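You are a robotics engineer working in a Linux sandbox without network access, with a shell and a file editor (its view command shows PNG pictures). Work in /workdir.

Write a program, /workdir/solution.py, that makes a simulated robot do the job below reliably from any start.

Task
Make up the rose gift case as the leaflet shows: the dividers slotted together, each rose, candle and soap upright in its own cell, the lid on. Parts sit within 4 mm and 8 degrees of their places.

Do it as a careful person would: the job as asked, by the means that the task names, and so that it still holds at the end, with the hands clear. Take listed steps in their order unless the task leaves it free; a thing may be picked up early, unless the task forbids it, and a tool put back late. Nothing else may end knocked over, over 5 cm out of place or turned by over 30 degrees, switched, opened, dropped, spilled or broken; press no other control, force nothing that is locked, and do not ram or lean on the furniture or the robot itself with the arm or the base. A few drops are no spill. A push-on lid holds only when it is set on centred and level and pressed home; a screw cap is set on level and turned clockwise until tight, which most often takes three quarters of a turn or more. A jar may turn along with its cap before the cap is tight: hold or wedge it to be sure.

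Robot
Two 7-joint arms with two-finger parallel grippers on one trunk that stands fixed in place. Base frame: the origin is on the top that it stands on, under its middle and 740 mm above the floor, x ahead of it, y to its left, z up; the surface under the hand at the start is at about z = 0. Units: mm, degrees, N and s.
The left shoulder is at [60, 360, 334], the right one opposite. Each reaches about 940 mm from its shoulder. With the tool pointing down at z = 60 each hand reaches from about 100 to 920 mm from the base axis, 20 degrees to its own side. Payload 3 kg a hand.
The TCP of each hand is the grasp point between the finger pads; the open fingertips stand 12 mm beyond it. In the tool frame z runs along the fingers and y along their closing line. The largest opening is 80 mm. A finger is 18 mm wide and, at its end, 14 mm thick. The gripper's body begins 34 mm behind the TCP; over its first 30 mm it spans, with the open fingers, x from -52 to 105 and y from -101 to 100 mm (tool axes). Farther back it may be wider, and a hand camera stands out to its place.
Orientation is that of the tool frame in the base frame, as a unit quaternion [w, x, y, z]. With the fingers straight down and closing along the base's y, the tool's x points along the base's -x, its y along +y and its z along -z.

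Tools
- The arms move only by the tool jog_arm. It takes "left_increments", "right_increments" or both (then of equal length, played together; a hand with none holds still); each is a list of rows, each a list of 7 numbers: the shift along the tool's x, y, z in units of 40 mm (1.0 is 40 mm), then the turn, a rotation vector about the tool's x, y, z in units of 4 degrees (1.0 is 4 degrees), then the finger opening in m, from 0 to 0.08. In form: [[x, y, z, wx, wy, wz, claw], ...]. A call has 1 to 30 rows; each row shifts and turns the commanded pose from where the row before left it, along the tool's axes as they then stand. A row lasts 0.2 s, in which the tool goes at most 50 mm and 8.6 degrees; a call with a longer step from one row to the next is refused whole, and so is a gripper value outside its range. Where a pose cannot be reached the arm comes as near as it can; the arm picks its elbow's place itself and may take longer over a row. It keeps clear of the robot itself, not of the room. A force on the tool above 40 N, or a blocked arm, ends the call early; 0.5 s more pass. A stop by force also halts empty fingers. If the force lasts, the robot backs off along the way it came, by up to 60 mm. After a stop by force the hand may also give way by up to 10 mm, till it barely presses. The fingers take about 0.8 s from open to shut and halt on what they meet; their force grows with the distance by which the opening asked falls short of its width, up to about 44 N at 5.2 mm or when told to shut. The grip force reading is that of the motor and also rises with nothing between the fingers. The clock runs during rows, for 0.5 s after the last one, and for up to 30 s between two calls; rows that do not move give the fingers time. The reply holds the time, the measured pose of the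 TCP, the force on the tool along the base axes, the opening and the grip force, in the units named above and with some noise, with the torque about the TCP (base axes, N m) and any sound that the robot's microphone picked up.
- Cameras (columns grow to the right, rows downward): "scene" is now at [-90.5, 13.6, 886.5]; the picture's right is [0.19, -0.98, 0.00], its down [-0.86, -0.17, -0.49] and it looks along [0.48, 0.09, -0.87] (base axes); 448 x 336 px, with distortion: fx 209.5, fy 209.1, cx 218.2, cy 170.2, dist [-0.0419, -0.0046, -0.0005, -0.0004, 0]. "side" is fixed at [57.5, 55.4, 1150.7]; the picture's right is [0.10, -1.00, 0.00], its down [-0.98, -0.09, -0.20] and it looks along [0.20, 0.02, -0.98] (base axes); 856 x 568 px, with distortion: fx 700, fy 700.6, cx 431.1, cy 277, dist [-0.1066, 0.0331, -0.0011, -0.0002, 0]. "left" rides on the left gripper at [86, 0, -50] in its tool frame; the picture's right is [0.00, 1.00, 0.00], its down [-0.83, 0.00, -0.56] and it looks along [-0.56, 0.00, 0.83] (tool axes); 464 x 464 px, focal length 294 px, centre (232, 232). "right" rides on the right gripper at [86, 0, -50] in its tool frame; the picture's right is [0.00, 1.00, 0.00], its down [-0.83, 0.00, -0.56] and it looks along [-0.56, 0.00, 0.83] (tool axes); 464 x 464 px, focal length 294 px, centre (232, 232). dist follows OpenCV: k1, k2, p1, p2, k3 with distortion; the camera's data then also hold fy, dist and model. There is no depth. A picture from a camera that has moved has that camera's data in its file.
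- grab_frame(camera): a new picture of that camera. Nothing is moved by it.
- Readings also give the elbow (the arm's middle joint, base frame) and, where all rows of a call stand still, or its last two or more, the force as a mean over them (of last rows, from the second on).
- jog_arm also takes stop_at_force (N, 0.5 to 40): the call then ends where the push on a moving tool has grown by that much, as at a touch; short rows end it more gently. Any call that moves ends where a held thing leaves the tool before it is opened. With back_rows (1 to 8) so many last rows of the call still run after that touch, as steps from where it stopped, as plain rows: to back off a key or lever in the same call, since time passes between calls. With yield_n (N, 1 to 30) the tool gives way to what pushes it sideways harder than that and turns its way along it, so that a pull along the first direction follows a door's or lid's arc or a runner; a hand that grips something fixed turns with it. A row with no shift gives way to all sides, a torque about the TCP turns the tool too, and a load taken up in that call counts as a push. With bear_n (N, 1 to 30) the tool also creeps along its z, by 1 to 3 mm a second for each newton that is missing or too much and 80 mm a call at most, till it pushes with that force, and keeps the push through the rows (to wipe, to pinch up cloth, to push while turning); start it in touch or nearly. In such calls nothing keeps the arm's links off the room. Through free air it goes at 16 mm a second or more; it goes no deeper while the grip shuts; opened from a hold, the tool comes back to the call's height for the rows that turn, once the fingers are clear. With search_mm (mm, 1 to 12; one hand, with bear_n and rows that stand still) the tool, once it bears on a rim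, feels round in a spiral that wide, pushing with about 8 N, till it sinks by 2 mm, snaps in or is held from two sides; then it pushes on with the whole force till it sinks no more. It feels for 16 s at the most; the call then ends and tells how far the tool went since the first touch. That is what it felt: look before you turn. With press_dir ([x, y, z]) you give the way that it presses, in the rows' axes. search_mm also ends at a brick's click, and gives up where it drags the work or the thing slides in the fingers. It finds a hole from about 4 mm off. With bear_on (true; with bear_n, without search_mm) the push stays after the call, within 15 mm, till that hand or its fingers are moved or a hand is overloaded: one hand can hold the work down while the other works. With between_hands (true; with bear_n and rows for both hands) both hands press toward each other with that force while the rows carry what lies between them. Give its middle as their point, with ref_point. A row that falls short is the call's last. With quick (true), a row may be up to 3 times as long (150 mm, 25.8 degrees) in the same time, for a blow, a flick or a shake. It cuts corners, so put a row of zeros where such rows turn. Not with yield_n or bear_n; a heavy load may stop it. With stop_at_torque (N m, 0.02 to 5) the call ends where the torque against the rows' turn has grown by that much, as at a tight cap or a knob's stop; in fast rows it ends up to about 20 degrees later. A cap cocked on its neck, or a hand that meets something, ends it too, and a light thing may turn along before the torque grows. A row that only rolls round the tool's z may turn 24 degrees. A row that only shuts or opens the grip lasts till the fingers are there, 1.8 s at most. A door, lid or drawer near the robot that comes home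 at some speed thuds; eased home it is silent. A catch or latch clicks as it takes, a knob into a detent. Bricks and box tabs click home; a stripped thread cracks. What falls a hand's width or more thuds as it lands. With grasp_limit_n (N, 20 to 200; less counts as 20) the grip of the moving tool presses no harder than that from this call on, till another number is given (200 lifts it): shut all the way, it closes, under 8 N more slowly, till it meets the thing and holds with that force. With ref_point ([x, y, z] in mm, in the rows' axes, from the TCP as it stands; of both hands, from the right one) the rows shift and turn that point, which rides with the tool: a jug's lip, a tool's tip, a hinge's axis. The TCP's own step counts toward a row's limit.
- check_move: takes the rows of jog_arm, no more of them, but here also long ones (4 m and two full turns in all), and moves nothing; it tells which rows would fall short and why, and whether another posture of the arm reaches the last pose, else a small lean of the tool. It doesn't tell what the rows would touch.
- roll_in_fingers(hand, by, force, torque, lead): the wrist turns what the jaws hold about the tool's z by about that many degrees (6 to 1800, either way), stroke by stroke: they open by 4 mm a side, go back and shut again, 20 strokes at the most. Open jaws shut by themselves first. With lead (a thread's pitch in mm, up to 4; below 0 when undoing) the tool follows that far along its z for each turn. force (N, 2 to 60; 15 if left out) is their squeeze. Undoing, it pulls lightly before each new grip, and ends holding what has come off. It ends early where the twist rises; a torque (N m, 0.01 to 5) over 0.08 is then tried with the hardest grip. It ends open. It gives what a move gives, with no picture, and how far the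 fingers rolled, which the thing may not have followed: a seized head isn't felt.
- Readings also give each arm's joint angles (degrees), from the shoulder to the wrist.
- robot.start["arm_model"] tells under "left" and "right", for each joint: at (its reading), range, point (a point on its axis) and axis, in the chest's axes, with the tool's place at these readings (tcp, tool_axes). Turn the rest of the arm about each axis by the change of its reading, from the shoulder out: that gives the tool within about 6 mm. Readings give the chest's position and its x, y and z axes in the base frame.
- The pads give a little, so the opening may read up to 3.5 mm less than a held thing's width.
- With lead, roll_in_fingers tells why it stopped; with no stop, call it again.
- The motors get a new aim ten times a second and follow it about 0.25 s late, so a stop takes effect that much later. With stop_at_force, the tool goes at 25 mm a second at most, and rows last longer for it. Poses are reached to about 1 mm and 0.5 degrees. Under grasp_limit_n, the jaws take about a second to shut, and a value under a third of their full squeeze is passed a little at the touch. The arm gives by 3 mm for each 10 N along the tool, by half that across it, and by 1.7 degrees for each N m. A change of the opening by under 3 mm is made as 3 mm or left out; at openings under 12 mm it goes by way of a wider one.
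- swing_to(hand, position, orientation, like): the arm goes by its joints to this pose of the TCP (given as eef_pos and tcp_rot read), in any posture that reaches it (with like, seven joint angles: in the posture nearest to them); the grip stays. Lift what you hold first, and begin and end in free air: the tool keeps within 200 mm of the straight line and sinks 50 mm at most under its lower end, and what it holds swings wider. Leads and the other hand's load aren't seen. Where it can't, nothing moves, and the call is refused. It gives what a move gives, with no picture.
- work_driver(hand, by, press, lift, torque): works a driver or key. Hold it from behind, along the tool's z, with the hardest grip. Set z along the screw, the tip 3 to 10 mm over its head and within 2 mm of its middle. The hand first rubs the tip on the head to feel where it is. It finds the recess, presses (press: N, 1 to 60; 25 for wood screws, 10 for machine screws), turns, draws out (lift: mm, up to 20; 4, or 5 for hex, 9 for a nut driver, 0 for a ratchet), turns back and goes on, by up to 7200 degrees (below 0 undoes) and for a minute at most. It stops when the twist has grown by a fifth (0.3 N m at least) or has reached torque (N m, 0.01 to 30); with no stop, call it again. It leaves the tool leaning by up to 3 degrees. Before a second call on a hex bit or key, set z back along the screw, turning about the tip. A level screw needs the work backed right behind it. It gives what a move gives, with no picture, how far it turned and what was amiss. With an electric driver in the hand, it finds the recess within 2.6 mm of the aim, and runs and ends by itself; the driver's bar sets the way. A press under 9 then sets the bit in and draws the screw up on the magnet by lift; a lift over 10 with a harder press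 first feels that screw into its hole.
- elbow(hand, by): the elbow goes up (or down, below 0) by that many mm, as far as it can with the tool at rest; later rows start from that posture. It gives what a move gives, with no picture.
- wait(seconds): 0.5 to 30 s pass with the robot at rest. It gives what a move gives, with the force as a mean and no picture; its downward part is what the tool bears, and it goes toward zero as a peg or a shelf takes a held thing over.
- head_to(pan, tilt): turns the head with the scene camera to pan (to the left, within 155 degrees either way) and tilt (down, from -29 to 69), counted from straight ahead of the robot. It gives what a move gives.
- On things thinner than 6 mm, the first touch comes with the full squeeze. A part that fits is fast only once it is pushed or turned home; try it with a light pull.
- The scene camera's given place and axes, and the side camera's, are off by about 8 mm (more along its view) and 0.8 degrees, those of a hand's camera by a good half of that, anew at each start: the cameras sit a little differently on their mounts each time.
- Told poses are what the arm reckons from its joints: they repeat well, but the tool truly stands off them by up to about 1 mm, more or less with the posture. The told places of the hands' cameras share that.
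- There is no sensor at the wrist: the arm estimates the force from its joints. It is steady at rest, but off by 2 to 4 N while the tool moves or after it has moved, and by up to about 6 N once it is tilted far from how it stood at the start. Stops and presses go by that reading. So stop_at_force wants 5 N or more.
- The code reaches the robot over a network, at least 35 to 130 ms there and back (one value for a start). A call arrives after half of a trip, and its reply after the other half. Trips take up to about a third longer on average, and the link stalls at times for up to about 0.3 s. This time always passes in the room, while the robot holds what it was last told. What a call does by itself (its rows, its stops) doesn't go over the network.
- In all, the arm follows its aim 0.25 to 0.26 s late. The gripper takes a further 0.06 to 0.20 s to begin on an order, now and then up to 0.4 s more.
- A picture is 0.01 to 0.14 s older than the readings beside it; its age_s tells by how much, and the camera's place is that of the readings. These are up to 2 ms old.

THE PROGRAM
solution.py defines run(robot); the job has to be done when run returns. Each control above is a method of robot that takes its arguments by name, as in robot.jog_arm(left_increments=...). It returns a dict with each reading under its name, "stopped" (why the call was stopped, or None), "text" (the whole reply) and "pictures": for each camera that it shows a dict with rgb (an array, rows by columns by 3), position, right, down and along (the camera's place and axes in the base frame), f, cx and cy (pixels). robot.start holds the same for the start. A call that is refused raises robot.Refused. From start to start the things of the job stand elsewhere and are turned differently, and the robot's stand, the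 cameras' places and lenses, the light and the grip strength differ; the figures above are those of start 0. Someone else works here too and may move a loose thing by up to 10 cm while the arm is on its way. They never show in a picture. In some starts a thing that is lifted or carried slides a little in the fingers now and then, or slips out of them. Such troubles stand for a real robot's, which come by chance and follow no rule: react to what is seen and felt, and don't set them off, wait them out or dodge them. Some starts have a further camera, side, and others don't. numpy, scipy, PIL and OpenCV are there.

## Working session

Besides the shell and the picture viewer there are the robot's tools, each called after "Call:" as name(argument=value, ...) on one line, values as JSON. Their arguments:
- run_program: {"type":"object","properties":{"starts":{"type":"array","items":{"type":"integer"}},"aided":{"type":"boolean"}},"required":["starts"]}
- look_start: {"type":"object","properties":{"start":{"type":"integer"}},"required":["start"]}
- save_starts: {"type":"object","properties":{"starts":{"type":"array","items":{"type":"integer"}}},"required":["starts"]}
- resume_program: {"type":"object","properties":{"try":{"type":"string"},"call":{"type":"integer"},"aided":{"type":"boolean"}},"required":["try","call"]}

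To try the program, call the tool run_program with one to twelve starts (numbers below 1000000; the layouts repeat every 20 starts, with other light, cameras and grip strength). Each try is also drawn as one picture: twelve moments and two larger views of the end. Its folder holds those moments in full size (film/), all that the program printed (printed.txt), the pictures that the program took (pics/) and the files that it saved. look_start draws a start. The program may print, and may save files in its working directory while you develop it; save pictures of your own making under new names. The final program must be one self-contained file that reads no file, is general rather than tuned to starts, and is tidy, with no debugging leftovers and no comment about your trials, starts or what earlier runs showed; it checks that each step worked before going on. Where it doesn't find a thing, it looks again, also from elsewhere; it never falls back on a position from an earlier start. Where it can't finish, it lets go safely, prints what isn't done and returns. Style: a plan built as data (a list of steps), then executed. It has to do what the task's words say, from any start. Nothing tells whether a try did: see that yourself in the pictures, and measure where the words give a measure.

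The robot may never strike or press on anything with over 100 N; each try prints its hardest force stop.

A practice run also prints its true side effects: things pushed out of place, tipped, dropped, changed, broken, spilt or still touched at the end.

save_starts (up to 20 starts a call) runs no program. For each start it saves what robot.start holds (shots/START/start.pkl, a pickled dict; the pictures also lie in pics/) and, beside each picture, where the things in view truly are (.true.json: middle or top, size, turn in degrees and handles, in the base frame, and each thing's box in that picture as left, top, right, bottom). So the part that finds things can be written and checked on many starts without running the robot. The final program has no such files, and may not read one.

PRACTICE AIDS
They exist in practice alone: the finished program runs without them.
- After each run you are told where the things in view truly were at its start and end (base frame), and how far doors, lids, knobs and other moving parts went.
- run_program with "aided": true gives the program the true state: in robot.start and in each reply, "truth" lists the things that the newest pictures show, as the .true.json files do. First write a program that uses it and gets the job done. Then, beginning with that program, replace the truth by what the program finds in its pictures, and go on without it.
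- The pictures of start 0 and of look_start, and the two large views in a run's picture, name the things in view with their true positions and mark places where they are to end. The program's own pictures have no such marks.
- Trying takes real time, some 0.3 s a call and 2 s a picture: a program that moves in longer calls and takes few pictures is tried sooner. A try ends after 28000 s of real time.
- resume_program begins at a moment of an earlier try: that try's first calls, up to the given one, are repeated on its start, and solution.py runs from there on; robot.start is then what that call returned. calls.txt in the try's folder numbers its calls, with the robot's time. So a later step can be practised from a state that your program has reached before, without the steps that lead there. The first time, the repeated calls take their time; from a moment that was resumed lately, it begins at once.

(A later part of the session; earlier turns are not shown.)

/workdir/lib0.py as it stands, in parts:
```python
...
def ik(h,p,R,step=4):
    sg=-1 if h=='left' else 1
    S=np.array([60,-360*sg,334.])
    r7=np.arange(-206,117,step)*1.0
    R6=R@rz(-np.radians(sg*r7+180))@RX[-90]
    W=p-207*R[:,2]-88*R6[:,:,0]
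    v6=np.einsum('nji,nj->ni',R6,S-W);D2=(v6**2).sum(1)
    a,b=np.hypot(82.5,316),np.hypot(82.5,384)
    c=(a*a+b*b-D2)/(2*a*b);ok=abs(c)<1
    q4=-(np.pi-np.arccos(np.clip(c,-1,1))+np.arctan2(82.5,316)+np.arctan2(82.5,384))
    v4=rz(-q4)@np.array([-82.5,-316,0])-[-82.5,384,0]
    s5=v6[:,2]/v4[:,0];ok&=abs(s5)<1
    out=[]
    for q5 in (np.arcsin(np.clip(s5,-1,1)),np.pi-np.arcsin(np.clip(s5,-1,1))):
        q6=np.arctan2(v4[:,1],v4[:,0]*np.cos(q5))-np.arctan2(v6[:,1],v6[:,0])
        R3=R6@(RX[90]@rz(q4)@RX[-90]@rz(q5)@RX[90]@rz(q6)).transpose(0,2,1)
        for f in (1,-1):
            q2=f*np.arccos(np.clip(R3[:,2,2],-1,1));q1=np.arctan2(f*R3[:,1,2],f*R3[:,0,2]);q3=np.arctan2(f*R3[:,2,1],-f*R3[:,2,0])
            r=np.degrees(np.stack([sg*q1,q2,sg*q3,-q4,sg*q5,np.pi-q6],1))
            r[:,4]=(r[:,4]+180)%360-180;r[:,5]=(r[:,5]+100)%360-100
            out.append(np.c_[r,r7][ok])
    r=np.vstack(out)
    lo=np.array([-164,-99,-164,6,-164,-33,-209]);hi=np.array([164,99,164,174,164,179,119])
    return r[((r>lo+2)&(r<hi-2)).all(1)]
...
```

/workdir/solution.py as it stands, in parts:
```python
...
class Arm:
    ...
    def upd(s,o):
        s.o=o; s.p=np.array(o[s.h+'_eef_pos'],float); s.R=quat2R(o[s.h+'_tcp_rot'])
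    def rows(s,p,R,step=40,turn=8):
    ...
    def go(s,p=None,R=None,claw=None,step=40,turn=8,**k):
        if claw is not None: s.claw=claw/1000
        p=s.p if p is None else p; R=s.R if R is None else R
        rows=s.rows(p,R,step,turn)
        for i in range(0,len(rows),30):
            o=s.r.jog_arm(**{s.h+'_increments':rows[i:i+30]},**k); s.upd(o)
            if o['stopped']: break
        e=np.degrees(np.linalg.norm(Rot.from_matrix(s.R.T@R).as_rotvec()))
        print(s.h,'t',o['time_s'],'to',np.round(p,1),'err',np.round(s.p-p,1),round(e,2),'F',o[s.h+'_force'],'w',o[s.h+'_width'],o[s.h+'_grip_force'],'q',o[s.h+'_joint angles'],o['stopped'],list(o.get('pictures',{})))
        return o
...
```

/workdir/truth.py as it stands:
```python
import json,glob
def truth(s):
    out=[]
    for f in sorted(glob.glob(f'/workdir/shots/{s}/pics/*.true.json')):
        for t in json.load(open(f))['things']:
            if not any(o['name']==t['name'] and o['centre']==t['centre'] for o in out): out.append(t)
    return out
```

View /workdir/v/a.png

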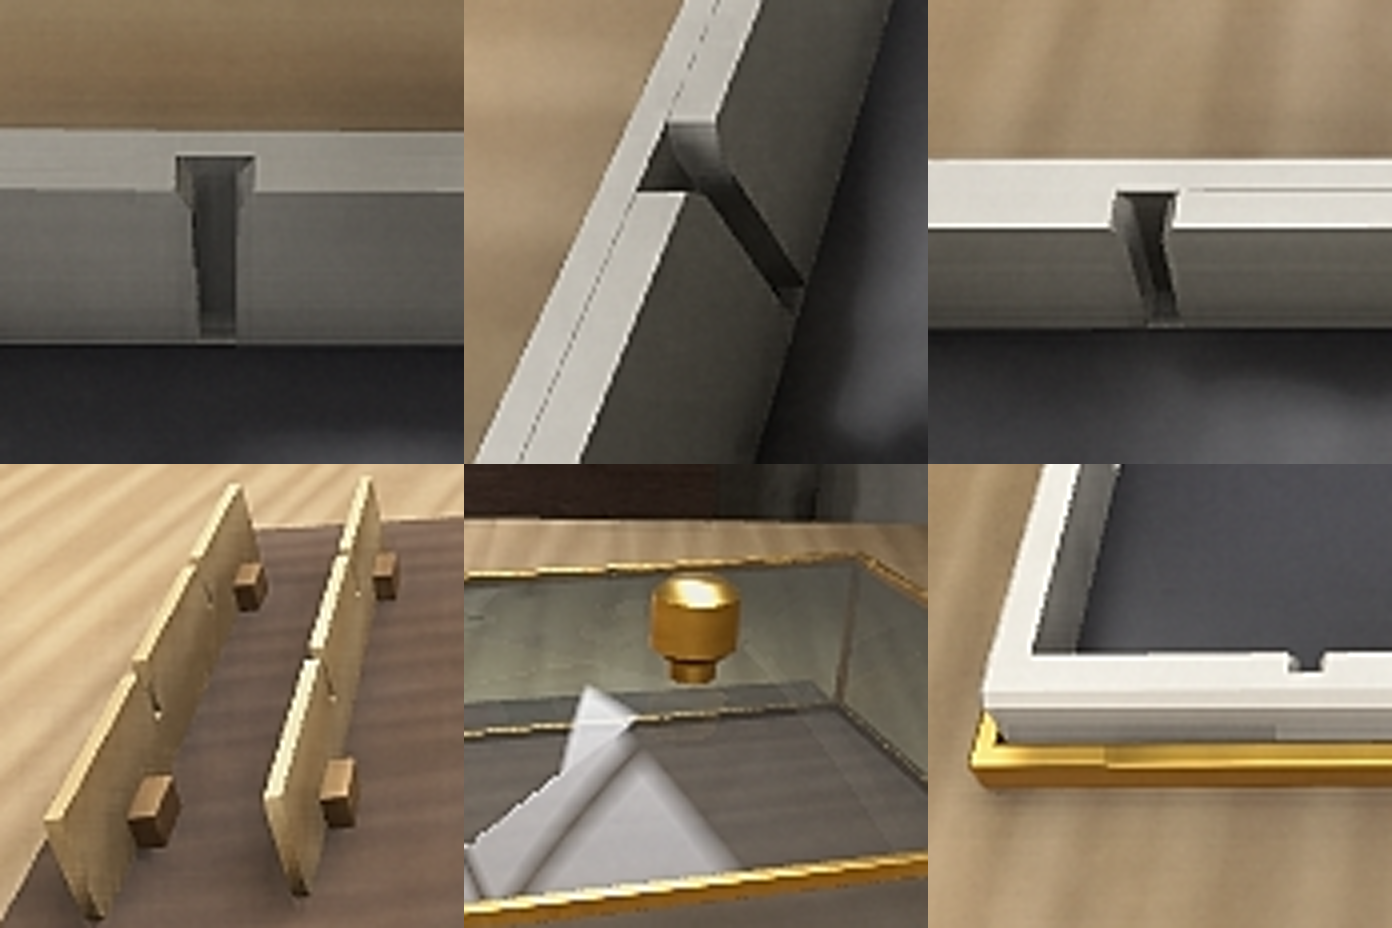

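```bash
cd /workdir; ls -l --time-style=full-iso runs/004_start1 runs/004_start1/pics | awk '{print $7,$9}' | grep -v json; mkdir -p src; cat > src/a_geom.py <<'E'
"""Makes up the rose gift case with two arms, seeing through the cameras on their hands.

Lengths are in mm. Angles are in degrees unless a name or a comment says otherwise.
A pose is a 4 x 4 matrix in the base frame.
"""
from dataclasses import dataclass, field
from itertools import product

import cv2
import numpy as np
from scipy.optimize import least_squares, minimize
from scipy.spatial.transform import Rotation

UP = np.array([0.0, 0.0, 1.0])


class Trouble(Exception):
    """A step did not work out; it may be tried again after a new look."""


# ---------------------------------------------------------------- geometry

def turn(axis, degrees):
    """Rotation matrices about a coordinate axis (0, 1 or 2), for one angle or an array of them."""
    angle = np.radians(degrees)
    i, j = (axis + 1) % 3, (axis + 2) % 3
    rot = np.zeros(np.shape(angle) + (3, 3))
    rot[..., axis, axis] = 1
    rot[..., i, i] = rot[..., j, j] = np.cos(angle)
    rot[..., j, i] = np.sin(angle)
    rot[..., i, j] = -np.sin(angle)
    return rot


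def pose(position=(0, 0, 0), rot=np.eye(3)):
    result = np.eye(4)
    result[:3, :3], result[:3, 3] = rot, position
    return result


def small_pose(six):
    """A pose from a shift and a rotation vector in degrees."""
    return pose(six[:3], cv2.Rodrigues(np.radians(np.asarray(six[3:6], float)))[0])


def inverse(frame):
    return pose(-frame[:3, :3].T @ frame[:3, 3], frame[:3, :3].T)


def carry(frame, points):
    """Points given in a frame, as seen from outside it."""
    return np.asarray(points, float) @ frame[:3, :3].T + frame[:3, 3]


def shifted(frame, by):
    return pose(frame[:3, 3] + by, frame[:3, :3])


def rotation_vector(rot):
    return Rotation.from_matrix(rot).as_rotvec(degrees=True)


def difference(a, b):
    """The distance and the angle between two poses."""
    return norm(a[:3, 3] - b[:3, 3]), norm(rotation_vector(a[:3, :3].T @ b[:3, :3]))


def between(a, b, share):
    rot = small_pose([0, 0, 0, *share * rotation_vector(a[:3, :3].T @ b[:3, :3])])[:3, :3]
    return pose(a[:3, 3] + share * (b[:3, 3] - a[:3, 3]), a[:3, :3] @ rot)


def norm(vectors):
    return np.sqrt(np.sum(np.square(vectors), axis=-1))


def unit(vectors):
    return vectors / np.maximum(norm(vectors), 1e-9)[..., None]


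def yaw_of(frame):
    return np.degrees(np.arctan2(frame[1, 0], frame[0, 0]))


def tilt_of(frame):
    return np.degrees(np.arccos(np.clip(frame[2, 2], -1, 1)))


def wrap(degrees, period=360):
    return (degrees + period / 2) % period - period / 2


def pointing_down(yaw, pitch=0.0):
    """The tool pointing down, its camera facing `yaw`; a pitch above 0 raises the camera's side."""
    return turn(2, yaw) @ np.diag([-1.0, 1.0, -1.0]) @ turn(1, pitch)


@dataclass
class Box:
    """A solid to keep clear of: a box with half sizes `half`, grown by `rounding` all round."""
    frame: np.ndarray
    half: tuple
    rounding: float = 0.0

    def distance(self, points):
        excess = np.abs((points - self.frame[:3, 3]) @ self.frame[:3, :3]) - self.half
        return norm(np.maximum(excess, 0)) + np.minimum(excess.max(-1), 0) - self.rounding


def box_shell(low, high, spacing):
    """Points on the surface of a box."""
    axes = [np.linspace(a, b, int(np.ceil((b - a) / spacing)) + 1) for a, b in zip(low, high)]
    grid = np.stack(np.meshgrid(*axes), -1).reshape(-1, 3)
    return grid[(np.isclose(grid, low) | np.isclose(grid, high)).any(1)]


# ---------------------------------------------------------------- the shape of the robot

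LINKS = [(0, 0, 0), (0, 0, -90), (0, 316, 90), (82.5, 0, 90), (-82.5, 384, -90), (0, 0, 90), (88, 0, 90)]
WRIST_TO_TCP = 207.0
LINK_BALLS = [  # link (0 is the foot, seen from the shoulder), middle in that link, radius
    (0, 0, 0, -314, 72), (0, 0, 0, -260, 63), (0, 0, 0, -205, 57), (0, -75, 0, -285, 75),
    (1, 0, -75, 0, 58), (1, 0, -30, 0, 60), (1, 0, -35, -65, 60), (1, 0, -10, -120, 58), (1, 0, 0, -165, 56),
    (2, 0, 0, 30, 60), (2, 0, 0, 75, 58), (2, 0, -65, 35, 60), (2, 0, -120, 10, 58), (2, 0, -170, 0, 56),
    (3, 0, 0, -100, 57), (3, 25, 20, -55, 55), (3, 82, 62, 0, 53), (3, 82, 20, 0, 53),
    (4, 0, 0, 20, 53), (4, 0, 0, 62, 53), (4, -45, 45, 25, 55), (4, -82, 95, 0, 57),
    (5, 0, 0, -225, 56), (5, 0, 35, -180, 48), (5, 0, 70, -130, 38), (5, 0, 85, -75, 40),
    (5, 0, 82, 0, 50), (5, 0, 35, 0, 48),
    (6, 0, 0, 10, 48), (6, 45, 10, 0, 48), (6, 88, 38, 0, 46), (6, 88, -10, 0, 46),
    (7, 0, 0, 75, 46),
]
BALL_LINK = np.array([ball[0] for ball in LINK_BALLS])
BALL_MIDDLE = np.array([ball[1:4] for ball in LINK_BALLS], float)
BALL_RADIUS = np.array([ball[4] for ball in LINK_BALLS], float)
HAND_BOXES = [  # body, camera and back plate, by opposite corners in the tool frame
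    ((-24, -102, -50), (24, 102, -34)), ((-33, -103, -135), (33, 103, -46)),
    ((33, -20, -105), (115, 20, -52)), ((-52, -25, -90), (-33, 25, -46)),
]
HAND_SOLIDS = [Box(pose(np.add(low, high) / 2), np.subtract(high, low) / 2) for low, high in HAND_BOXES]
HAND_POINTS = np.vstack([box_shell(low, high, 17) for low, high in HAND_BOXES])
FINGERTIP = 12.0
MAST = Box(pose((-40, 0, 450), turn(1, -5)), (0, 0, 470), 70)


def finger_boxes(opening):
    half = opening / 2
    one = [((-9, half, -8), (9, half + 14, FINGERTIP)), ((-11, half + 3, -34), (11, half + 24, -8))]
    return one + [((low[0], -high[1], low[2]), (high[0], -low[1], high[2])) for low, high in one]


def finger_points(opening):
    return np.vstack([box_shell(low, high, 7) for low, high in finger_boxes(opening)])


class Chain:
    """The kinematics of one arm. A posture is its seven joint readings."""

    def __init__(self, model, chest):
        self.sign = np.sign(model['axis'][0][2])
        self.shoulder = np.add(chest, model['point'][0])
        self.low, self.high = np.array(model['range'], float).T

    def frames(self, postures):
        """Axes and origins of the foot, the seven links and the tool."""
        s = self.sign
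        angles = np.atleast_2d(postures) * [s, 1, s, -1, s, -1, s] + [0, 0, 0, 0, 0, 180, 180]
        rots = [np.tile(np.eye(3), (len(angles), 1, 1))]
        origins = [np.tile(self.shoulder, (len(angles), 1))]
        for (across, along, twist), angle in zip(LINKS, angles.T):
            origins.append(origins[-1] + rots[-1] @ (turn(0, twist) @ [across, 0, along]))
            rots.append(rots[-1] @ turn(0, twist) @ turn(2, angle))
        origins.append(origins[-1] + WRIST_TO_TCP * rots[-1][:, :, 2])
        return np.stack(rots + rots[-1:], 1), np.stack(origins, 1)

    def tool(self, posture):
        rots, origins = self.frames(posture)
        return pose(origins[0, -1], rots[0, -1])

    def balls(self, rots, origins):
        return origins[:, BALL_LINK] + np.einsum('nbij,bj->nbi', rots[:, BALL_LINK], BALL_MIDDLE)

    def room_in_joints(self, postures):
        return np.minimum(postures - self.low, self.high - postures).min(-1)

    def postures(self, tool, step=5.0):
        """All postures that reach a pose, with the last joint taken in steps."""
        s = self.sign
        last = np.arange(self.low[6] + 3, self.high[6] - 2, step)
        rot6 = tool[:3, :3] @ turn(2, -s * last - 180) @ turn(0, -90)
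        wrist = tool[:3, 3] - WRIST_TO_TCP * tool[:3, 2] - LINKS[6][0] * rot6[:, :, 0]
        back6 = np.einsum('nji,nj->ni', rot6, self.shoulder - wrist)
        bend, upper, fore = LINKS[3][0], LINKS[2][1], LINKS[4][1]
        a, b = np.hypot(bend, upper), np.hypot(bend, fore)
        cosine = (a * a + b * b - norm(back6) ** 2) / (2 * a * b)
        q4 = np.degrees(np.arccos(np.clip(cosine, -1, 1)) - np.pi
                        - np.arctan2(bend, upper) - np.arctan2(bend, fore))
        back4 = turn(2, -q4) @ np.array([-bend, -upper, 0]) - [-bend, fore, 0]
        sine = back6[:, 2] / back4[:, 0]
        valid = (np.abs(cosine) < 1) & (np.abs(sine) < 1)
        first = np.degrees(np.arcsin(np.clip(sine, -1, 1)))
        found = []
        for q5, side in product((first, 180 - first), (1, -1)):
            q6 = np.degrees(np.arctan2(back4[:, 1], back4[:, 0] * np.cos(np.radians(q5)))
                            - np.arctan2(back6[:, 1], back6[:, 0]))
            forearm = turn(0, 90) @ turn(2, q4) @ turn(0, -90) @ turn(2, q5) @ turn(0, 90) @ turn(2, q6)
            rot3 = rot6 @ forearm.transpose(0, 2, 1)
            q1 = np.degrees(np.arctan2(side * rot3[:, 1, 2], side * rot3[:, 0, 2]))
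            q2 = np.degrees(side * np.arccos(np.clip(rot3[:, 2, 2], -1, 1)))
            q3 = np.degrees(np.arctan2(side * rot3[:, 2, 1], -side * rot3[:, 2, 0]))
            found.append(np.stack([s * q1, q2, s * q3, -q4, s * wrap(q5), wrap(110 - q6) + 70, last], 1)[valid])
        found = np.vstack(found)
        return found[self.room_in_joints(found) > 2]

    def follow(self, posture, tools):
        """The postures along a list of nearby poses, each by the least change; None if one is out of reach."""
        signs = np.array([self.sign, 1, self.sign, -1, self.sign, -1, self.sign])
        posture, result = np.array(posture, float), []
        for tool in tools:
            for _ in range(8):
                rots, origins = (each[0] for each in self.frames(posture))
                error = np.r_[(tool[:3, 3] - origins[-1]) / 300,
                              cv2.Rodrigues(tool[:3, :3] @ rots[-1].T)[0].ravel()]
                if norm(error) < 2e-3:
                    break
                axes = rots[1:8, :, 2] * signs[:, None]
                jacobian = np.c_[np.cross(axes, origins[-1] - origins[1:8]) / 300, axes].T
                room = np.minimum(posture - self.low, self.high - posture)
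                weighted = jacobian * np.clip(room / 15, 0.02, 1)
                change = weighted.T @ np.linalg.solve(weighted @ jacobian.T + 1e-4 * np.eye(6), error)
                posture = np.clip(posture + np.degrees(change), self.low + 1, self.high - 1)
            else:
                return None
            result.append(posture)
        return np.array(result)
E
cat > feas.py <<'E'
import pickle,sys
exec(open('src/a_geom.py').read())
from truth import truth
def selfclear(ch,Q,tool):
    r,o=ch.frames(Q);B=ch.balls(r,o)
    a=BALL_LINK<=2;b=BALL_LINK>=5
    d=(norm(B[:,a,None]-B[:,None,b])-BALL_RADIUS[a][:,None]-BALL_RADIUS[b]).min((1,2))
    Bl=(B[:,a]-tool[:3,3])@tool[:3,:3]
    h=np.min([(s.distance(Bl)-BALL_RADIUS[a]).min(1) for s in HAND_SOLIDS],0)
    return np.minimum(d,h),B
for s in range(20):
    d=pickle.load(open(f'shots/{s}/start.pkl','rb'));T=truth(s)
    C={h:Chain(d['arm_model'][h],d['chest position']) for h in('left','right')}
    lid=[t for t in T if 'lid' in t['name']][0]
    for t in sorted([t for t in T if 'divider' in t['name']],key=lambda t:(t['name'],t['centre'][0])):
        res=[]
        for h in C:
            o=C['left' if h=='right' else 'right']
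            feet=o.shoulder+BALL_MIDDLE[:4]; feet=np.vstack([feet,o.shoulder+[[0,0,-150],[0,0,-80],[0,0,0]]]); fr=np.r_[BALL_RADIUS[:4],60,70,75]
            for offs in ([0],[-60,-45,0,45,60]):
              best=(-99,)
              for off,pitch,flip in product(offs,(-20,-10,0,10,20),(0,180)):
                u=turn(2,t['yaw'])[:,0]
                tool=pose(np.array(t['centre'])+off*u+[0,0,17],pointing_down(t['yaw']+flip,pitch))
                Q=C[h].postures(tool)
                if not len(Q):continue
                c,B=selfclear(C[h],Q,tool)
                c=np.minimum(c,(norm(B[:,4:,None]-feet)-fr-BALL_RADIUS[4:,None]).min((1,2)))
                c=np.minimum(c,(MAST.distance(B)-BALL_RADIUS).min(1))
                c=np.minimum(c,(B[:,10:,2]-BALL_RADIUS[10:]).min(1)-70)
                c=np.minimum(c,min((x.distance(carry(inverse(tool),feet))-fr).min() for x in HAND_SOLIDS))
                c=np.minimum(c,3*C[h].room_in_joints(Q))
                k=c.argmax();sc=min(c[k],30)-abs(pitch)*.05-abs(off)*.02
                if sc>best[0]:best=(sc,int(c[k]),off,pitch,flip)
              res.append(f'{h[0]}{str(best[1:]):20s}')
        print(s,t['name'][:5],t['centre'][:2],*res)
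E
time python3 feas.py
```

```text
 
 
00:00:00.000000000 calls.txt
06:20:05.306937263 film
00:00:00.000000000 film.png
06:19:57.904976077 pics
06:19:56.858937642 printed.txt
06:19:04.553218681 solution.py
 
 
 
00:00:00.000000000 000_left.png
00:00:00.000000000 000_right.png
00:00:00.000000000 000_scene.png
00:00:00.000000000 000_side.png
00:00:00.000000000 003_right.png
00:00:00.000000000 006_right.png
00:00:00.000000000 008_right.png
00:00:00.000000000 010_right.png
00:00:00.000000000 011_left.png
00:00:00.000000000 030_left.png
00:00:00.000000000 032_left.png
00:00:00.000000000 034_left.png
00:00:00.000000000 038_left.png
00:00:00.000000000 041_left.png
00:00:00.000000000 045_left.png
0 long  [228.0, 427.0] l(25, 0, 20, 180)     l(40, -45, 0, 0)      r(3, 0, -20, 180)     r(3, 0, -20, 180)    
0 long  [268.0, 424.0] l(46, 0, 0, 0)        l(46, 0, 0, 0)        r(41, 0, -20, 180)    r(34, 45, 0, 0)      
0 short [209.0, -179.0] l(54, 0, 0, 0)        l(54, 0, 0, 0)        r(53, 0, 0, 0)        r(53, 0, 0, 0)       
0 short [248.0, -184.0] l(54, 0, 0, 0)        l(54, 0, 0, 0)        r(54, 0, 0, 0)        r(54, 0, 0, 0)       
1 long  [216.0, 367.0] l(-8, 0, -20, 180)    l(25, 60, 20, 0)      r(-8, 0, -20, 180)    r(25, 60, 20, 0)     
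1 long  [256.0, 375.0] l(29, 0, -10, 180)    l(29, 0, -10, 180)    r(29, 0, -10, 180)    r(29, 0, -10, 180)   
1 short [227.0, -233.0] l(51, 0, 0, 0)        l(51, 0, 0, 0)        r(43, 0, 0, 0)        r(43, 0, 0, 0)       
1 short [267.0, -232.0] l(54, 0, 0, 0)        l(54, 0, 0, 0)        r(54, 0, 0, 0)        r(54, 0, 0, 0)       
2 long  [206.0, 270.0] l(34, 0, -20, 180)    l(40, 45, 0, 0)       r(34, 0, -20, 180)    r(54, 45, 0, 0)      
2 long  [246.0, 274.0] l(40, 0, 0, 0)        l(40, 0, 0, 0)        r(40, 0, 0, 0)        r(40, 0, 0, 0)       
2 short [230.0, -330.0] l(7, 0, -20, 0)       l(31, -60, -10, 0)    r(7, 0, 20, 180)      r(31, -60, -10, 0)   
2 short [270.0, -330.0] l(44, 0, 0, 0)        l(44, 0, 0, 0)        r(44, 0, 0, 0)        r(44, 0, 0, 0)       
3 long  [205.0, 216.0] l(41, 0, 0, 0)        l(41, 0, 0, 0)        r(47, 0, 0, 0)        r(47, 0, 0, 0)       
3 long  [244.0, 223.0] l(52, 0, 0, 0)        l(52, 0, 0, 0)        r(54, 0, 0, 0)        r(54, 0, 0, 0)       
3 short [220.0, -395.0] l(-5, 0, 0, 0)        l(12, 60, -10, 0)     r(0, 0, -20, 180)     r(30, 60, -10, 180)  
3 short [260.0, -394.0] l(33, 0, 0, 0)        l(33, 0, 0, 0)        r(33, 0, 0, 0)        r(33, 0, 0, 0)       
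4 long  [206.0, 342.0] l(-17, 0, 0, 180)     l(5, -60, 20, 180)    r(-17, 0, 0, 0)       r(0, 60, 20, 0)      
4 long  [246.0, 336.0] l(22, 0, 0, 0)        l(32, -60, -10, 0)    r(22, 0, 0, 0)        r(32, 60, -20, 180)  
4 short [224.0, -329.0] l(1, 0, -20, 0)       l(30, -60, -20, 0)    r(1, 0, -20, 0)       r(30, -60, -20, 0)   
4 short [264.0, -327.0] l(40, 0, 0, 0)        l(40, 0, 0, 0)        r(40, 0, 0, 0)        r(40, 0, 0, 0)       
5 long  [207.0, 239.0] l(34, 0, -10, 180)    l(34, 0, -10, 180)    r(34, 0, -10, 180)    r(34, 0, -10, 180)   
5 long  [246.0, 234.0] l(50, 0, 0, 0)        l(50, 0, 0, 0)        r(54, 0, 0, 0)        r(54, 0, 0, 0)       
5 short [230.0, -430.0] l(10, 0, -10, 0)      l(22, 45, 20, 180)    r(25, 0, 20, 0)       r(41, 45, 0, 0)      
5 short [270.0, -430.0] l(47, 0, -10, 0)      l(47, 0, -10, 0)      r(49, 0, 0, 0)        r(49, 0, 0, 0)       
6 long  [213.0, 325.0] l(-1, 0, 20, 0)       l(37, 60, -10, 180)   r(-1, 0, 20, 0)       r(37, 60, -10, 180)  
6 long  [253.0, 330.0] l(31, 0, -20, 180)    l(44, 45, 0, 0)       r(31, 0, -20, 180)    r(44, 45, 0, 0)      
6 short [227.0, -225.0] l(54, 0, 0, 0)        l(54, 0, 0, 0)        r(45, 0, 0, 0)        r(45, 0, 0, 0)       
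6 short [267.0, -225.0] l(54, 0, 0, 0)        l(54, 0, 0, 0)        r(54, 0, 0, 0)        r(54, 0, 0, 0)       
7 long  [207.0, 243.0] l(32, 0, 0, 0)        l(32, 0, 0, 0)        r(36, 0, 0, 0)        r(36, 0, 0, 0)       
7 long  [247.0, 245.0] l(47, 0, 0, 0)        l(47, 0, 0, 0)        r(54, 0, 0, 0)        r(54, 0, 0, 0)       
7 short [223.0, -278.0] l(29, 0, -20, 0)      l(50, -45, 0, 0)      r(29, 0, 20, 180)     r(41, -45, 0, 0)     
7 short [263.0, -279.0] l(48, 0, 0, 0)        l(48, 0, 0, 0)        r(47, 0, 0, 0)        r(47, 0, 0, 0)       
8 long  [221.0, 192.0] l(53, 0, 0, 0)        l(53, 0, 0, 0)        r(54, 0, 0, 0)        r(54, 0, 0, 0)       
8 long  [260.0, 201.0] l(54, 0, 0, 0)        l(54, 0, 0, 0)        r(54, 0, 0, 0)        r(54, 0, 0, 0)       
8 short [210.0, -330.0] l(-10, 0, -20, 0)     l(29, -60, -20, 0)    r(-10, 0, 20, 180)    r(29, -60, 20, 180)  
8 short [250.0, -330.0] l(27, 0, -20, 0)      l(35, -45, 0, 0)      r(27, 0, 20, 180)     r(35, -45, 0, 0)     
9 long  [184.0, 298.0] l(-5, 0, 20, 0)       l(41, 60, -10, 180)   r(-5, 0, 20, 0)       r(32, 60, 0, 0)      
9 long  [224.0, 299.0] l(17, 0, -20, 180)    l(35, 45, 0, 0)       r(17, 0, -20, 180)    r(35, 45, 0, 0)      
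9 short [180.0, -280.0] l(6, 0, -20, 0)       l(31, -45, 0, 0)      r(6, 0, -20, 0)       r(32, -60, 0, 0)     
9 short [220.0, -280.0] l(25, 0, 20, 180)     l(45, -45, 0, 0)      r(25, 0, 20, 180)     r(40, -45, 0, 0)     
10 long  [233.0, 319.0] l(13, 0, -20, 180)    l(34, 60, 0, 0)       r(13, 0, 20, 0)       r(34, 60, 0, 0)      
10 long  [273.0, 319.0] l(46, 0, 0, 0)        l(46, 0, 0, 0)        r(47, 0, 0, 0)        r(47, 0, 0, 0)       
10 short [219.0, -229.0] l(49, 0, 0, 0)        l(49, 0, 0, 0)        r(41, 0, 0, 0)        r(41, 0, 0, 0)       
10 short [259.0, -229.0] l(54, 0, 0, 0)        l(54, 0, 0, 0)        r(54, 0, 0, 0)        r(54, 0, 0, 0)       
11 long  [199.0, 340.0] l(-25, 0, 0, 0)       l(7, -60, -20, 0)     r(-25, 0, 0, 0)       r(-10, 60, -20, 180) 
11 long  [239.0, 331.0] l(15, 0, 0, 0)        l(29, -60, -10, 0)    r(15, 0, 0, 0)        r(23, 60, 20, 0)     
11 short [213.0, -287.0] l(14, 0, 20, 180)     l(34, -45, 0, 0)      r(14, 0, 20, 180)     r(34, -45, 0, 0)     
11 short [253.0, -287.0] l(35, 0, 0, 0)        l(35, 0, 0, 0)        r(35, 0, 0, 0)        r(35, 0, 0, 0)       
12 long  [206.0, 247.0] l(32, 0, 0, 0)        l(32, 0, 0, 0)        r(39, 0, 0, 0)        r(39, 0, 0, 0)       
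12 long  [245.0, 256.0] l(45, 0, 0, 0)        l(45, 0, 0, 0)        r(54, 0, 0, 0)        r(54, 0, 0, 0)       
12 short [230.0, -330.0] l(7, 0, 20, 180)      l(31, -60, -10, 0)    r(7, 0, -20, 0)       r(31, -60, -10, 0)   
12 short [270.0, -330.0] l(44, 0, 0, 0)        l(44, 0, 0, 0)        r(44, 0, 0, 0)        r(44, 0, 0, 0)       
13 long  [165.0, 296.0] l(-9, 0, 20, 0)       l(37, 60, -10, 180)   r(-9, 0, 20, 0)       r(30, 60, 0, 180)    
13 long  [205.0, 297.0] l(4, 0, 20, 0)        l(34, 60, 0, 0)       r(4, 0, -20, 180)     r(38, 60, 0, 0)      
13 short [174.0, -301.0] l(-20, 0, 20, 180)    l(35, -60, -20, 0)    r(-20, 0, -20, 0)     r(35, -60, -20, 0)   
13 short [214.0, -299.0] l(4, 0, -20, 0)       l(32, -60, 0, 0)      r(4, 0, -20, 0)       r(32, -60, 0, 0)     
14 long  [227.0, 374.0] l(2, 0, 0, 0)         l(22, 60, 20, 0)      r(2, 0, 0, 180)       r(22, 60, -20, 180)  
14 long  [267.0, 380.0] l(42, 0, 0, 0)        l(42, 0, 0, 0)        r(36, 0, 0, 0)        r(36, 0, 0, 0)       
14 short [218.0, -258.0] l(25, 0, -20, 0)      l(39, -45, 0, 0)      r(25, 0, 20, 180)     r(39, -45, 0, 0)     
14 short [256.0, -247.0] l(54, 0, 0, 0)        l(54, 0, 0, 0)        r(50, 0, 0, 0)        r(50, 0, 0, 0)       
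15 long  [199.0, 275.0] l(17, 0, 20, 0)       l(35, 45, 0, 0)       r(17, 0, 20, 0)       r(40, 45, 0, 0)      
15 long  [239.0, 275.0] l(29, 0, 0, 0)        l(29, 0, 0, 0)        r(29, 0, 0, 0)        r(29, 0, 0, 0)       
15 short [216.0, -359.0] l(-9, 0, 0, 180)      l(11, -60, -20, 0)    r(-9, 0, 0, 0)        r(11, -60, 20, 180)  
15 short [256.0, -360.0] l(30, 0, 0, 0)        l(30, 0, 0, 0)        r(30, 0, 0, 0)        r(30, 0, 0, 0)       
16 long  [200.0, 296.0] l(8, 0, -20, 180)     l(30, 45, 0, 0)       r(8, 0, -20, 180)     r(32, 45, 0, 0)      
16 long  [240.0, 300.0] l(32, 0, -20, 180)    l(45, 45, 0, 0)       r(32, 0, -20, 180)    r(51, 45, 0, 0)      
16 short [228.0, -248.0] l(36, 0, 0, 0)        l(36, 0, 0, 0)        r(36, 0, 0, 0)        r(36, 0, 0, 0)       
16 short [268.0, -245.0] l(54, 0, 0, 0)        l(54, 0, 0, 0)        r(54, 0, 0, 0)        r(54, 0, 0, 0)       
17 long  [214.0, 305.0] l(24, 0, 20, 0)       l(35, 45, 0, 0)       r(24, 0, -20, 180)    r(48, 45, 0, 0)      
17 long  [252.0, 316.0] l(30, 0, 0, 0)        l(30, 0, 0, 0)        r(30, 0, 0, 0)        r(30, 0, 0, 0)       
17 short [230.0, -230.0] l(54, 0, 0, 0)        l(54, 0, 0, 0)        r(45, 0, 0, 0)        r(45, 0, 0, 0)       
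17 short [270.0, -230.0] l(54, 0, 0, 0)        l(54, 0, 0, 0)        r(54, 0, 0, 0)        r(54, 0, 0, 0)       
18 long  [219.0, 448.0] l(31, 0, 0, 0)        l(31, 0, 0, 0)        r(3, 0, 20, 0)        r(3, 0, 20, 0)       
18 long  [258.0, 438.0] l(44, 0, 0, 0)        l(44, 0, 0, 0)        r(29, 0, -20, 180)    r(29, 0, -20, 180)   
18 short [208.0, -219.0] l(54, 0, 0, 0)        l(54, 0, 0, 0)        r(40, 0, 0, 0)        r(40, 0, 0, 0)       
18 short [248.0, -222.0] l(54, 0, 0, 0)        l(54, 0, 0, 0)        r(53, 0, 0, 0)        r(53, 0, 0, 0)       
19 long  [225.0, 416.0] l(16, 0, -20, 0)      l(35, -45, 0, 0)      r(0, 0, -10, 180)     r(8, -45, -20, 180)  
19 long  [265.0, 413.0] l(41, 0, 0, 0)        l(41, 0, 0, 0)        r(32, 0, -10, 180)    r(32, 0, -10, 180)   
19 short [230.0, -230.0] l(54, 0, 0, 0)        l(54, 0, 0, 0)        r(45, 0, 0, 0)        r(45, 0, 0, 0)       
19 short [270.0, -230.0] l(54, 0, 0, 0)        l(54, 0, 0, 0)        r(54, 0, 0, 0)        r(54, 0, 0, 0)       
real	0m21.232s
user	0m20.943s
sys	0m0.164s
```

```bash
cd /workdir; python3 - <<'E'
s=open('src/a_geom.py').read()
a=s.index("@dataclass\nclass Box:");b=s.index("# ---------------------------------------------------------------- the shape of the robot")
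s=s[:a]+'''def line_points(start, end, spacing):
    return np.linspace(start, end, int(np.ceil(norm(np.subtract(end, start)) / spacing)) + 1)


def corners(half, z=0.0):
    """The corners of a level rectangle, counter-clockwise."""
    return np.array([(half[0] * i, half[1] * j, z) for i, j in ((1, -1), (1, 1), (-1, 1), (-1, -1))], float)


def ring_points(half, z, spacing):
    ends = corners(half, z)
    return np.vstack([line_points(ends[k - 1], ends[k], spacing)[1:] for k in range(4)])


def sheet_points(half, z, spacing):
    xs, ys = (line_points([-h], [h], spacing)[:, 0] for h in half)
    return np.array([(x, y, z) for x in xs for y in ys])


def as_balls(points, radius=0.0):
    points = np.atleast_2d(points)
    return np.c_[points, np.broadcast_to(radius, len(points))]


def box_gaps(boxes, points):
    """The distance of each point from the nearest of some boxes, given by their opposite corners."""
    excess = np.abs(points[..., None, :] - boxes.mean(1)) - (boxes[:, 1] - boxes[:, 0]) / 2
    return (norm(np.maximum(excess, 0)) + np.minimum(excess.max(-1), 0)).min(-1)


def box_corners(boxes):
    return np.array([corner for box in boxes for corner in product(*box.T)])


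'''+s[b:]
a=s.index("HAND_BOXES = [");b=s.index("class Chain:")
s=s[:a]+'''HAND_BOXES = np.array([  # body, camera and back plate, by opposite corners in the tool frame
    ((-24, -98, -50), (24, 98, -34)), ((-30, -102, -60), (30, 102, -42)), ((-33, -103, -135), (33, 103, -60)),
    ((33, -20, -105), (115, 20, -52)), ((-52, -25, -90), (-33, 25, -46))], float)
FINGERTIP = 12.0
MAST = as_balls(line_points((0, 0, 0), (-90, 0, 900), 60), 70)


def finger_boxes(opening):
    half = opening / 2
    one = np.array([((-9, half, -8), (9, half + 14, FINGERTIP)), ((-11, half + 3, -20), (11, half + 19, -8)),
                    ((-11, half + 8, -34), (11, half + 26, -20))], float)
    return np.vstack([one, np.sort(one * [1, -1, 1], axis=1)])


'''+s[b:]
s=s.replace("from scipy.spatial.transform","from scipy.spatial import cKDTree\nfrom scipy.spatial.transform")
open('src/a_geom.py','w').write(s)
E
cat > src/b_motion.py <<'E'


# ---------------------------------------------------------------- moving an arm

ROW_SECONDS, ROW_SHIFT, ROW_TURN, ROWS_A_CALL = 0.2, 40.0, 4.0, 30
NO_BOXES = np.zeros((0, 2, 3))


class Stopped(Trouble):
    """The robot ended a move early."""


class Clutter:
    """What an arm has to keep clear of: balls, a floor and a wall."""

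    def __init__(self, balls, floor, wall):
        self.balls, self.floor, self.wall = balls, floor, wall
        self.trees = [(radius, cKDTree(balls[balls[:, 3] == radius, :3])) for radius in np.unique(balls[:, 3])]

    def gap_to_boxes(self, tool, boxes):
        points = carry(tool, box_corners(boxes))
        gap = min(points[:, 2].min() - self.floor, self.wall - points[:, 0].max(), 60.0)
        reach = self.balls[:, 3:] + 60
        near = self.balls[((self.balls[:, :3] > points.min(0) - reach)
                           & (self.balls[:, :3] < points.max(0) + reach)).all(1)]
        if len(near):
            gap = min(gap, (box_gaps(boxes, carry(inverse(tool), near[:, :3])) - near[:, 3]).min())
        return gap

    def gaps_to_balls(self, middles, radii):
        gaps = np.minimum(middles[..., 2] - self.floor, self.wall - middles[..., 0])
        for radius, tree in self.trees:
            gaps = np.minimum(gaps, tree.query(middles, distance_upper_bound=140 + radius)[0] - radius)
        return (gaps - radii).min(-1)


class Arm:
    """One arm with its hand: what it last read, where it is told to be, and how it gets elsewhere."""

    def __init__(self, robot, name):
        self.robot, self.name = robot, name
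        self.chain = Chain(robot.start['arm_model'][name], robot.start['chest position'])
        self.side = np.sign(self.chain.shoulder[1])
        self.other = None
        self.load = NO_BOXES
        self.lens = np.zeros(6)
        self.random = np.random.default_rng(0)
        self.read(robot.start)
        self.aim, self.opening = self.tool, min(self.width, 80.0)

    def read(self, reply):
        w, x, y, z = reply[self.name + '_tcp_rot']
        self.tool = pose(reply[self.name + '_eef_pos'], Rotation.from_quat([x, y, z, w]).as_matrix())
        self.posture = np.array(reply[self.name + '_joint angles'], float)
        self.width = reply[self.name + '_width']
        self.force = np.array(reply[self.name + '_force'], float)

    def boxes(self, opening=None):
        return np.vstack([HAND_BOXES, finger_boxes(self.width if opening is None else opening), self.load])

    def body(self):
        """The whole arm as balls, for the other one to keep clear of."""
        links = as_balls(self.chain.balls(*self.chain.frames(self.posture))[0], BALL_RADIUS)
        hand = [(0, -65, -75), (0, 0, -75), (0, 65, -75), (75, 0, -75), (0, -30, -20), (0, 30, -20)]
        return np.vstack([links, as_balls(carry(self.tool, hand), 55)])

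    # ---- clearance

    def own_gaps(self, postures, clutter):
        """For each posture, the least gap of the links from anything and of the hand from the robot."""
        rots, origins = self.chain.frames(postures)
        middles = self.chain.balls(rots, origins)
        inner, outer, moving = BALL_LINK <= 2, BALL_LINK >= 5, BALL_LINK >= 2
        gaps = (norm(middles[:, inner, None] - middles[:, None, outer])
                - BALL_RADIUS[inner, None] - BALL_RADIUS[outer]).min((1, 2))
        foreign = np.vstack([self.other.body(), MAST])
        gaps = np.minimum(gaps, (norm(middles[:, moving, None] - foreign[:, :3])
                                 - BALL_RADIUS[moving, None] - foreign[:, 3]).min((1, 2)) - 10)
        gaps = np.minimum(gaps, clutter.gaps_to_balls(middles[:, moving], BALL_RADIUS[moving]) - 5)
        around = np.concatenate([middles[:, inner], np.tile(foreign[:, :3], (len(middles), 1, 1))], 1)
        local = np.einsum('nbi,nij->nbj', around - origins[:, -1:], rots[:, -1])
        hand = box_gaps(np.vstack([HAND_BOXES[1:], finger_boxes(80)[[0, 3]], self.load]), local)
        gaps = np.minimum(gaps, (hand - np.r_[BALL_RADIUS[inner], foreign[:, 3]]).min(1))
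        forearm = np.einsum('nbi,nij->nbj', middles[:, BALL_LINK == 5] - origins[:, -1:], rots[:, -1])
        return np.minimum(gaps, (box_gaps(HAND_BOXES[2:4], forearm) - BALL_RADIUS[BALL_LINK == 5]).min(1) + 15)

    def ease(self, postures, clutter):
        """How comfortable each posture is, by its gaps and by the room left in the joints; under 0 is unfit."""
        gaps, room = self.own_gaps(postures, clutter), self.chain.room_in_joints(postures)
        return np.minimum(np.minimum(gaps, 45), 3 * (room - 2))

    def is_clear(self, postures, clutter, margin):
        """Whether a way keeps a margin; near its ends it need not be wider than it is there."""
        own = self.own_gaps(postures, clutter)
        if own.min() < min(10, own[0] - 2, own[-1] - 2):
            return False
        rots, origins = self.chain.frames(postures)
        boxes = self.boxes()
        gaps = np.array([clutter.gap_to_boxes(pose(origin, rot), boxes)
                         for origin, rot in zip(origins[:, -1], rots[:, -1])])
        return gaps.min() >= min(margin, gaps[0] - 2, gaps[-1] - 2)

    # ---- straight moves

    def rows(self, goals, speed, turn_speed=38.0):
        """Rows of jog_arm from the present aim through some poses, slowing down at the last."""
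        rows, at = [], self.aim
        for goal in goals:
            distance, angle = difference(at, goal)
            count = int(np.ceil(max(distance / speed, angle / turn_speed) / ROW_SECONDS + 1e-6))
            shares = list(np.arange(1, count + 1) / count)
            if goal is goals[-1] and max(distance / 10, angle / 3) > count:
                shares.insert(-1, 1 - 0.2 / count)
            origin = at
            for share in shares:
                to = between(origin, goal, share)
                step = inverse(at) @ to
                rows.append([*step[:3, 3] / ROW_SHIFT, *rotation_vector(step[:3, :3]) / ROW_TURN,
                             self.opening / 1000])
                at = to
        return [[float(value) for value in row] for row in rows]

    def jog(self, rows, **options):
        for first in range(0, len(rows), ROWS_A_CALL):
            reply = self.robot.jog_arm(**{self.name + '_increments': rows[first:first + ROWS_A_CALL]}, **options)
            self.read(reply)
            if reply['stopped']:
                self.aim = self.tool
                raise Stopped(f'the {self.name} arm stopped: {reply["stopped"]}')

    def move(self, *goals, speed=120.0, **options):
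        """Takes the tool through some poses in straight lines."""
        self.jog(self.rows(goals, speed), **options)
        distance, angle = difference(self.tool, goals[-1])
        self.aim = goals[-1]
        if distance > 6 or angle > 3:
            self.aim = self.tool
            raise Trouble(f'the {self.name} arm fell short by {distance:.0f} mm and {angle:.0f} degrees')

    def can_move(self, *goals):
        rows = self.rows(goals, speed=2000.0, turn_speed=400.0)
        reply = self.robot.check_move(**{self.name + '_increments': rows})
        return 'fall short' not in reply['text']

    def grip(self, opening, **options):
        self.opening = float(np.clip(opening, 0, 80))
        self.jog([[0.0] * 6 + [self.opening / 1000]] * 2, **options)

    def trace(self, posture, goals):
        """The postures that straight moves through some poses would pass, or None."""
        tools, at = [], self.chain.tool(posture)
        for goal in goals:
            distance, angle = difference(at, goal)
            count = int(max(distance / 25, angle / 8)) + 1
            tools += [between(at, goal, (k + 1) / count) for k in range(count)]
            at = goal
        return self.chain.follow(posture, tools)

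    # ---- swings

    def joint_line(self, start, end):
        return np.linspace(start, end, int(np.abs(end - start).max() / 4) + 2)

    def route(self, goal, clutter, margin):
        """Postures to pass on the way to a posture, or None."""
        start = self.posture

        def clear(*stops):
            line = np.vstack([self.joint_line(a, b) for a, b in zip(stops, stops[1:])])
            return self.is_clear(line, clutter, margin)

        if clear(start, goal):
            return [goal]
        lifted = []
        for posture in (start, goal):
            way = self.trace(posture, [shifted(self.chain.tool(posture), 90 * UP)])
            lifted.append(posture if way is None else way[-1])
        if clear(start, *lifted, goal):
            return lifted + [goal]
        for spread in np.repeat([10, 20, 35, 50], 25):
            via = (lifted[0] + lifted[1]) / 2 + self.random.normal(0, spread, 7)
            via = np.clip(via, self.chain.low + 10, self.chain.high - 10)
            if self.own_gaps(via, clutter)[0] > 25 and self.chain.tool(via)[2, 3] > 120:
                for stops in ([via], [lifted[0], via, lifted[1]]):
                    if clear(start, *stops, goal):
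                        return stops + [goal]
        return None

    def swing(self, stops):
        """Goes through some postures, in pieces short enough to leave the robot no other way to choose."""
        for stop in stops:
            line = self.joint_line(self.posture, stop)
            points = self.chain.frames(line)[1][:, -1]
            first = 0
            while first < len(line) - 1:
                last = first + 1
                while last < len(line) - 1 and last - first < 40 and self.is_direct(points[first:last + 2]):
                    last += 1
                self.swing_once(line[last])
                first = last

    @staticmethod
    def is_direct(points):
        chord = np.linspace(points[0], points[-1], len(points))
        return norm(points - chord).max() < 130 and points[:, 2].min() > chord[:, 2].min() - 25

    def swing_once(self, posture):
        goal = self.chain.tool(posture)
        x, y, z, w = Rotation.from_matrix(goal[:3, :3]).as_quat()
        try:
            reply = self.robot.swing_to(hand=self.name, position=goal[:3, 3].tolist(), like=posture.tolist(),
                                        orientation=[float(w), float(x), float(y), float(z)])
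        except self.robot.Refused as refusal:
            raise Trouble(f'the {self.name} arm cannot swing there: {refusal}') from None
        self.read(reply)
        self.aim = self.tool
        if reply['stopped']:
            raise Stopped(f'the {self.name} arm stopped: {reply["stopped"]}')

    # ---- getting somewhere

    def stances(self, way, clutter):
        """Postures at the first of some poses from which straight moves get through the rest.

        Returns pairs of a score and a posture, the best first."""
        postures = self.chain.postures(way[-1])
        if not len(postures):
            return []
        ease = self.ease(postures, clutter)
        change = np.abs(postures - self.posture) @ [1, 1, 1, 1, 1, 1, 0.4]
        scores = np.where(ease > 0, ease - 0.03 * change - 0.04 * np.abs(postures[:, [2, 4]]).sum(1), -np.inf)
        found, tried = [], []
        for k in np.argsort(-scores):
            if len(tried) == 4 or not np.isfinite(scores[k]):
                break
            if any(np.abs(postures[k] - other).max() < 25 for other in tried):
                continue
            tried.append(postures[k])
            back = self.trace(postures[k], way[::-1])
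            least = -1 if back is None else self.ease(back, clutter).min()
            if least > 0:
                found.append((scores[k] + min(least - ease[k], 0), back[-1]))
        return sorted(found, key=lambda pair: -pair[0])

    def glide(self, way, clutter, margin, speed):
        """Goes to the first pose of a way in straight moves, if that leaves the arm fit for the rest."""
        goal, here = way[0], self.aim
        heights = max(here[2, 3], goal[2, 3]) + np.array([0, 30, 70])
        for lead in [[]] + [[shifted(end, (z - end[2, 3]) * UP) for end in (here, goal)] for z in heights]:
            there = self.trace(self.posture, lead + [goal])
            rest = None if there is None else self.trace(there[-1], way)
            if rest is None:
                continue
            needed = min(18, self.ease(self.posture[None], clutter)[0] - 3)
            if self.ease(there, clutter).min() < needed or self.ease(rest, clutter).min() < 18:
                continue
            if self.is_clear(np.vstack([self.posture, there]), clutter, margin) and self.can_move(*lead, *way):
                self.move(*lead, goal, speed=speed)
                return True
        return False

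    def reach(self, way, clutter, margin=18.0):
        """Goes to the first of some poses, in a posture from which the rest can follow in straight moves."""
        near = difference(self.aim, way[0])
        laden = len(self.load) > 0
        if (laden or near[0] < 150 and near[1] < 40) and self.glide(way, clutter, margin, 110 if laden else 200):
            return
        for _, posture in self.stances(way, clutter):
            stops = self.route(posture, clutter, margin)
            if stops:
                self.swing(stops)
                if len(way) == 1 or self.can_move(*way):
                    return
        raise Trouble(f'the {self.name} arm finds no way to {way[-1][:3, 3].round()}')
E
cat > src/collect.py <<'E'


import pickle
class Spy:
    def __init__(s,r): s._r=r; s.start=r.start; s.Refused=r.Refused
    def __getattr__(s,n):
        f=getattr(s._r,n)
        def g(**k):
            try: o=f(**k)
            except Exception as e:
                print('  ##',n,'REFUSED',e); raise
            h=k.get('hand') or ('left' if 'left_increments' in k else 'right')
            if n=='check_move':
                if 'short' in o['text']: print('  ##',n,o['text'])
            elif n!='grab_frame':
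                print('  ##',n,h,o['time_s'],o[h+'_eef_pos'],o[h+'_joint angles'],np.round(k['like']) if 'like' in k else len(k.get(h+'_increments',[])),o['stopped'] or '')
            return o
        return g
def looking(c,yaw,elev):
    R=pointing_down(yaw,elev-55.7); return pose(np.array(c)-R@np.array([86,0,-50.]),R)
def looking_at(t,dist,yaw,elev):
    return looking(np.array(t,float)-dist*(turn(2,yaw)@turn(1,elev))[:,0],yaw,elev)
def run(robot):
    robot=Spy(robot)
    A={h:Arm(robot,h) for h in('left','right')}
    A['left'].other=A['right'];A['right'].other=A['left']
    T={}
    for t in robot.start['truth']: T.setdefault(t['name'],[]).append(t)
    balls=[]
    for n,ts in T.items():
        for t in ts:
            F=pose(t['centre'],turn(2,t['yaw']));h=np.array(t['size'])/2
            if 'leaflet' in n:
                for z in np.arange(0,270,15): balls.append(as_balls(carry(F,line_points((-210,-96+z*.55,z-133),(210,-96+z*.55,z-133),15))))
            else: balls.append(as_balls(carry(F,sheet_points(h[:2],h[2]+5,12))))
    cl=Clutter(np.vstack(balls),8,690)
    data=[]
    def snap(a,tag):
        o=robot.grab_frame(camera=a.name);p=o['pictures'][a.name]
        if not data: print(list(o))
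        data.append(dict(tag=tag,hand=a.name,pic=p,tool=a.tool,width=a.width))
    def visit(a,tool,tag):
        try: a.reach([tool],cl); snap(a,tag)
        except Trouble as e: print('TROUBLE',tag,e)
    def rest(a): a.reach([pose((300,a.side*560,330),pointing_down(a.side*40))],cl)
    for a in A.values(): a.move(shifted(a.aim,[min(0,520-a.aim[0,3]),0,max(0,330-a.aim[2,3])]),speed=200)
    c=T['gift case'][0];cc=np.array(c['centre'])+[0,0,15]
    rest(A['right'])
    for a in A.values():
        visit(a,looking((370,a.side*420,420),0,90),'survey')
        visit(a,looking((330,a.side*130,420),0,90),'survey')
        for d,yaw,el in ((230,10,90),(230,-80,70),(200,80,60),(150,-10,55),(230,a.side*170,80)):
            visit(a,looking_at(cc,d,yaw,el),'case')
        if a.name=='left':
            l=np.array(T['clear case lid'][0]['centre'])
            visit(a,looking_at(l,260,0,85),'lid'); visit(a,looking_at(l,220,-20,55),'lid')
            d=T['long divider'][0]
        else:
            for n in('rose bloom','votive candle','round soap'):
                for t in T[n]:
                    if t['tilt'] or t is T[n][0] or t is T[n][-1]: visit(a,looking_at(t['centre'],160,np.random.uniform(-60,60),np.random.uniform(55,75)),'item')
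            d=T['short divider'][0]
        for yaw in (d['yaw'],d['yaw']+180):
            tool=looking_at(np.array(d['centre'])+[20,0,13],210,yaw,70)
            if a.stances([tool],cl): visit(a,tool,'divider')
        rest(a)
    pickle.dump(dict(data=data,truth=robot.start['truth']),open('data.pkl','wb'))
E
cat src/a_geom.py src/b_motion.py src/collect.py > solution.py
```

```text
(no output)
```

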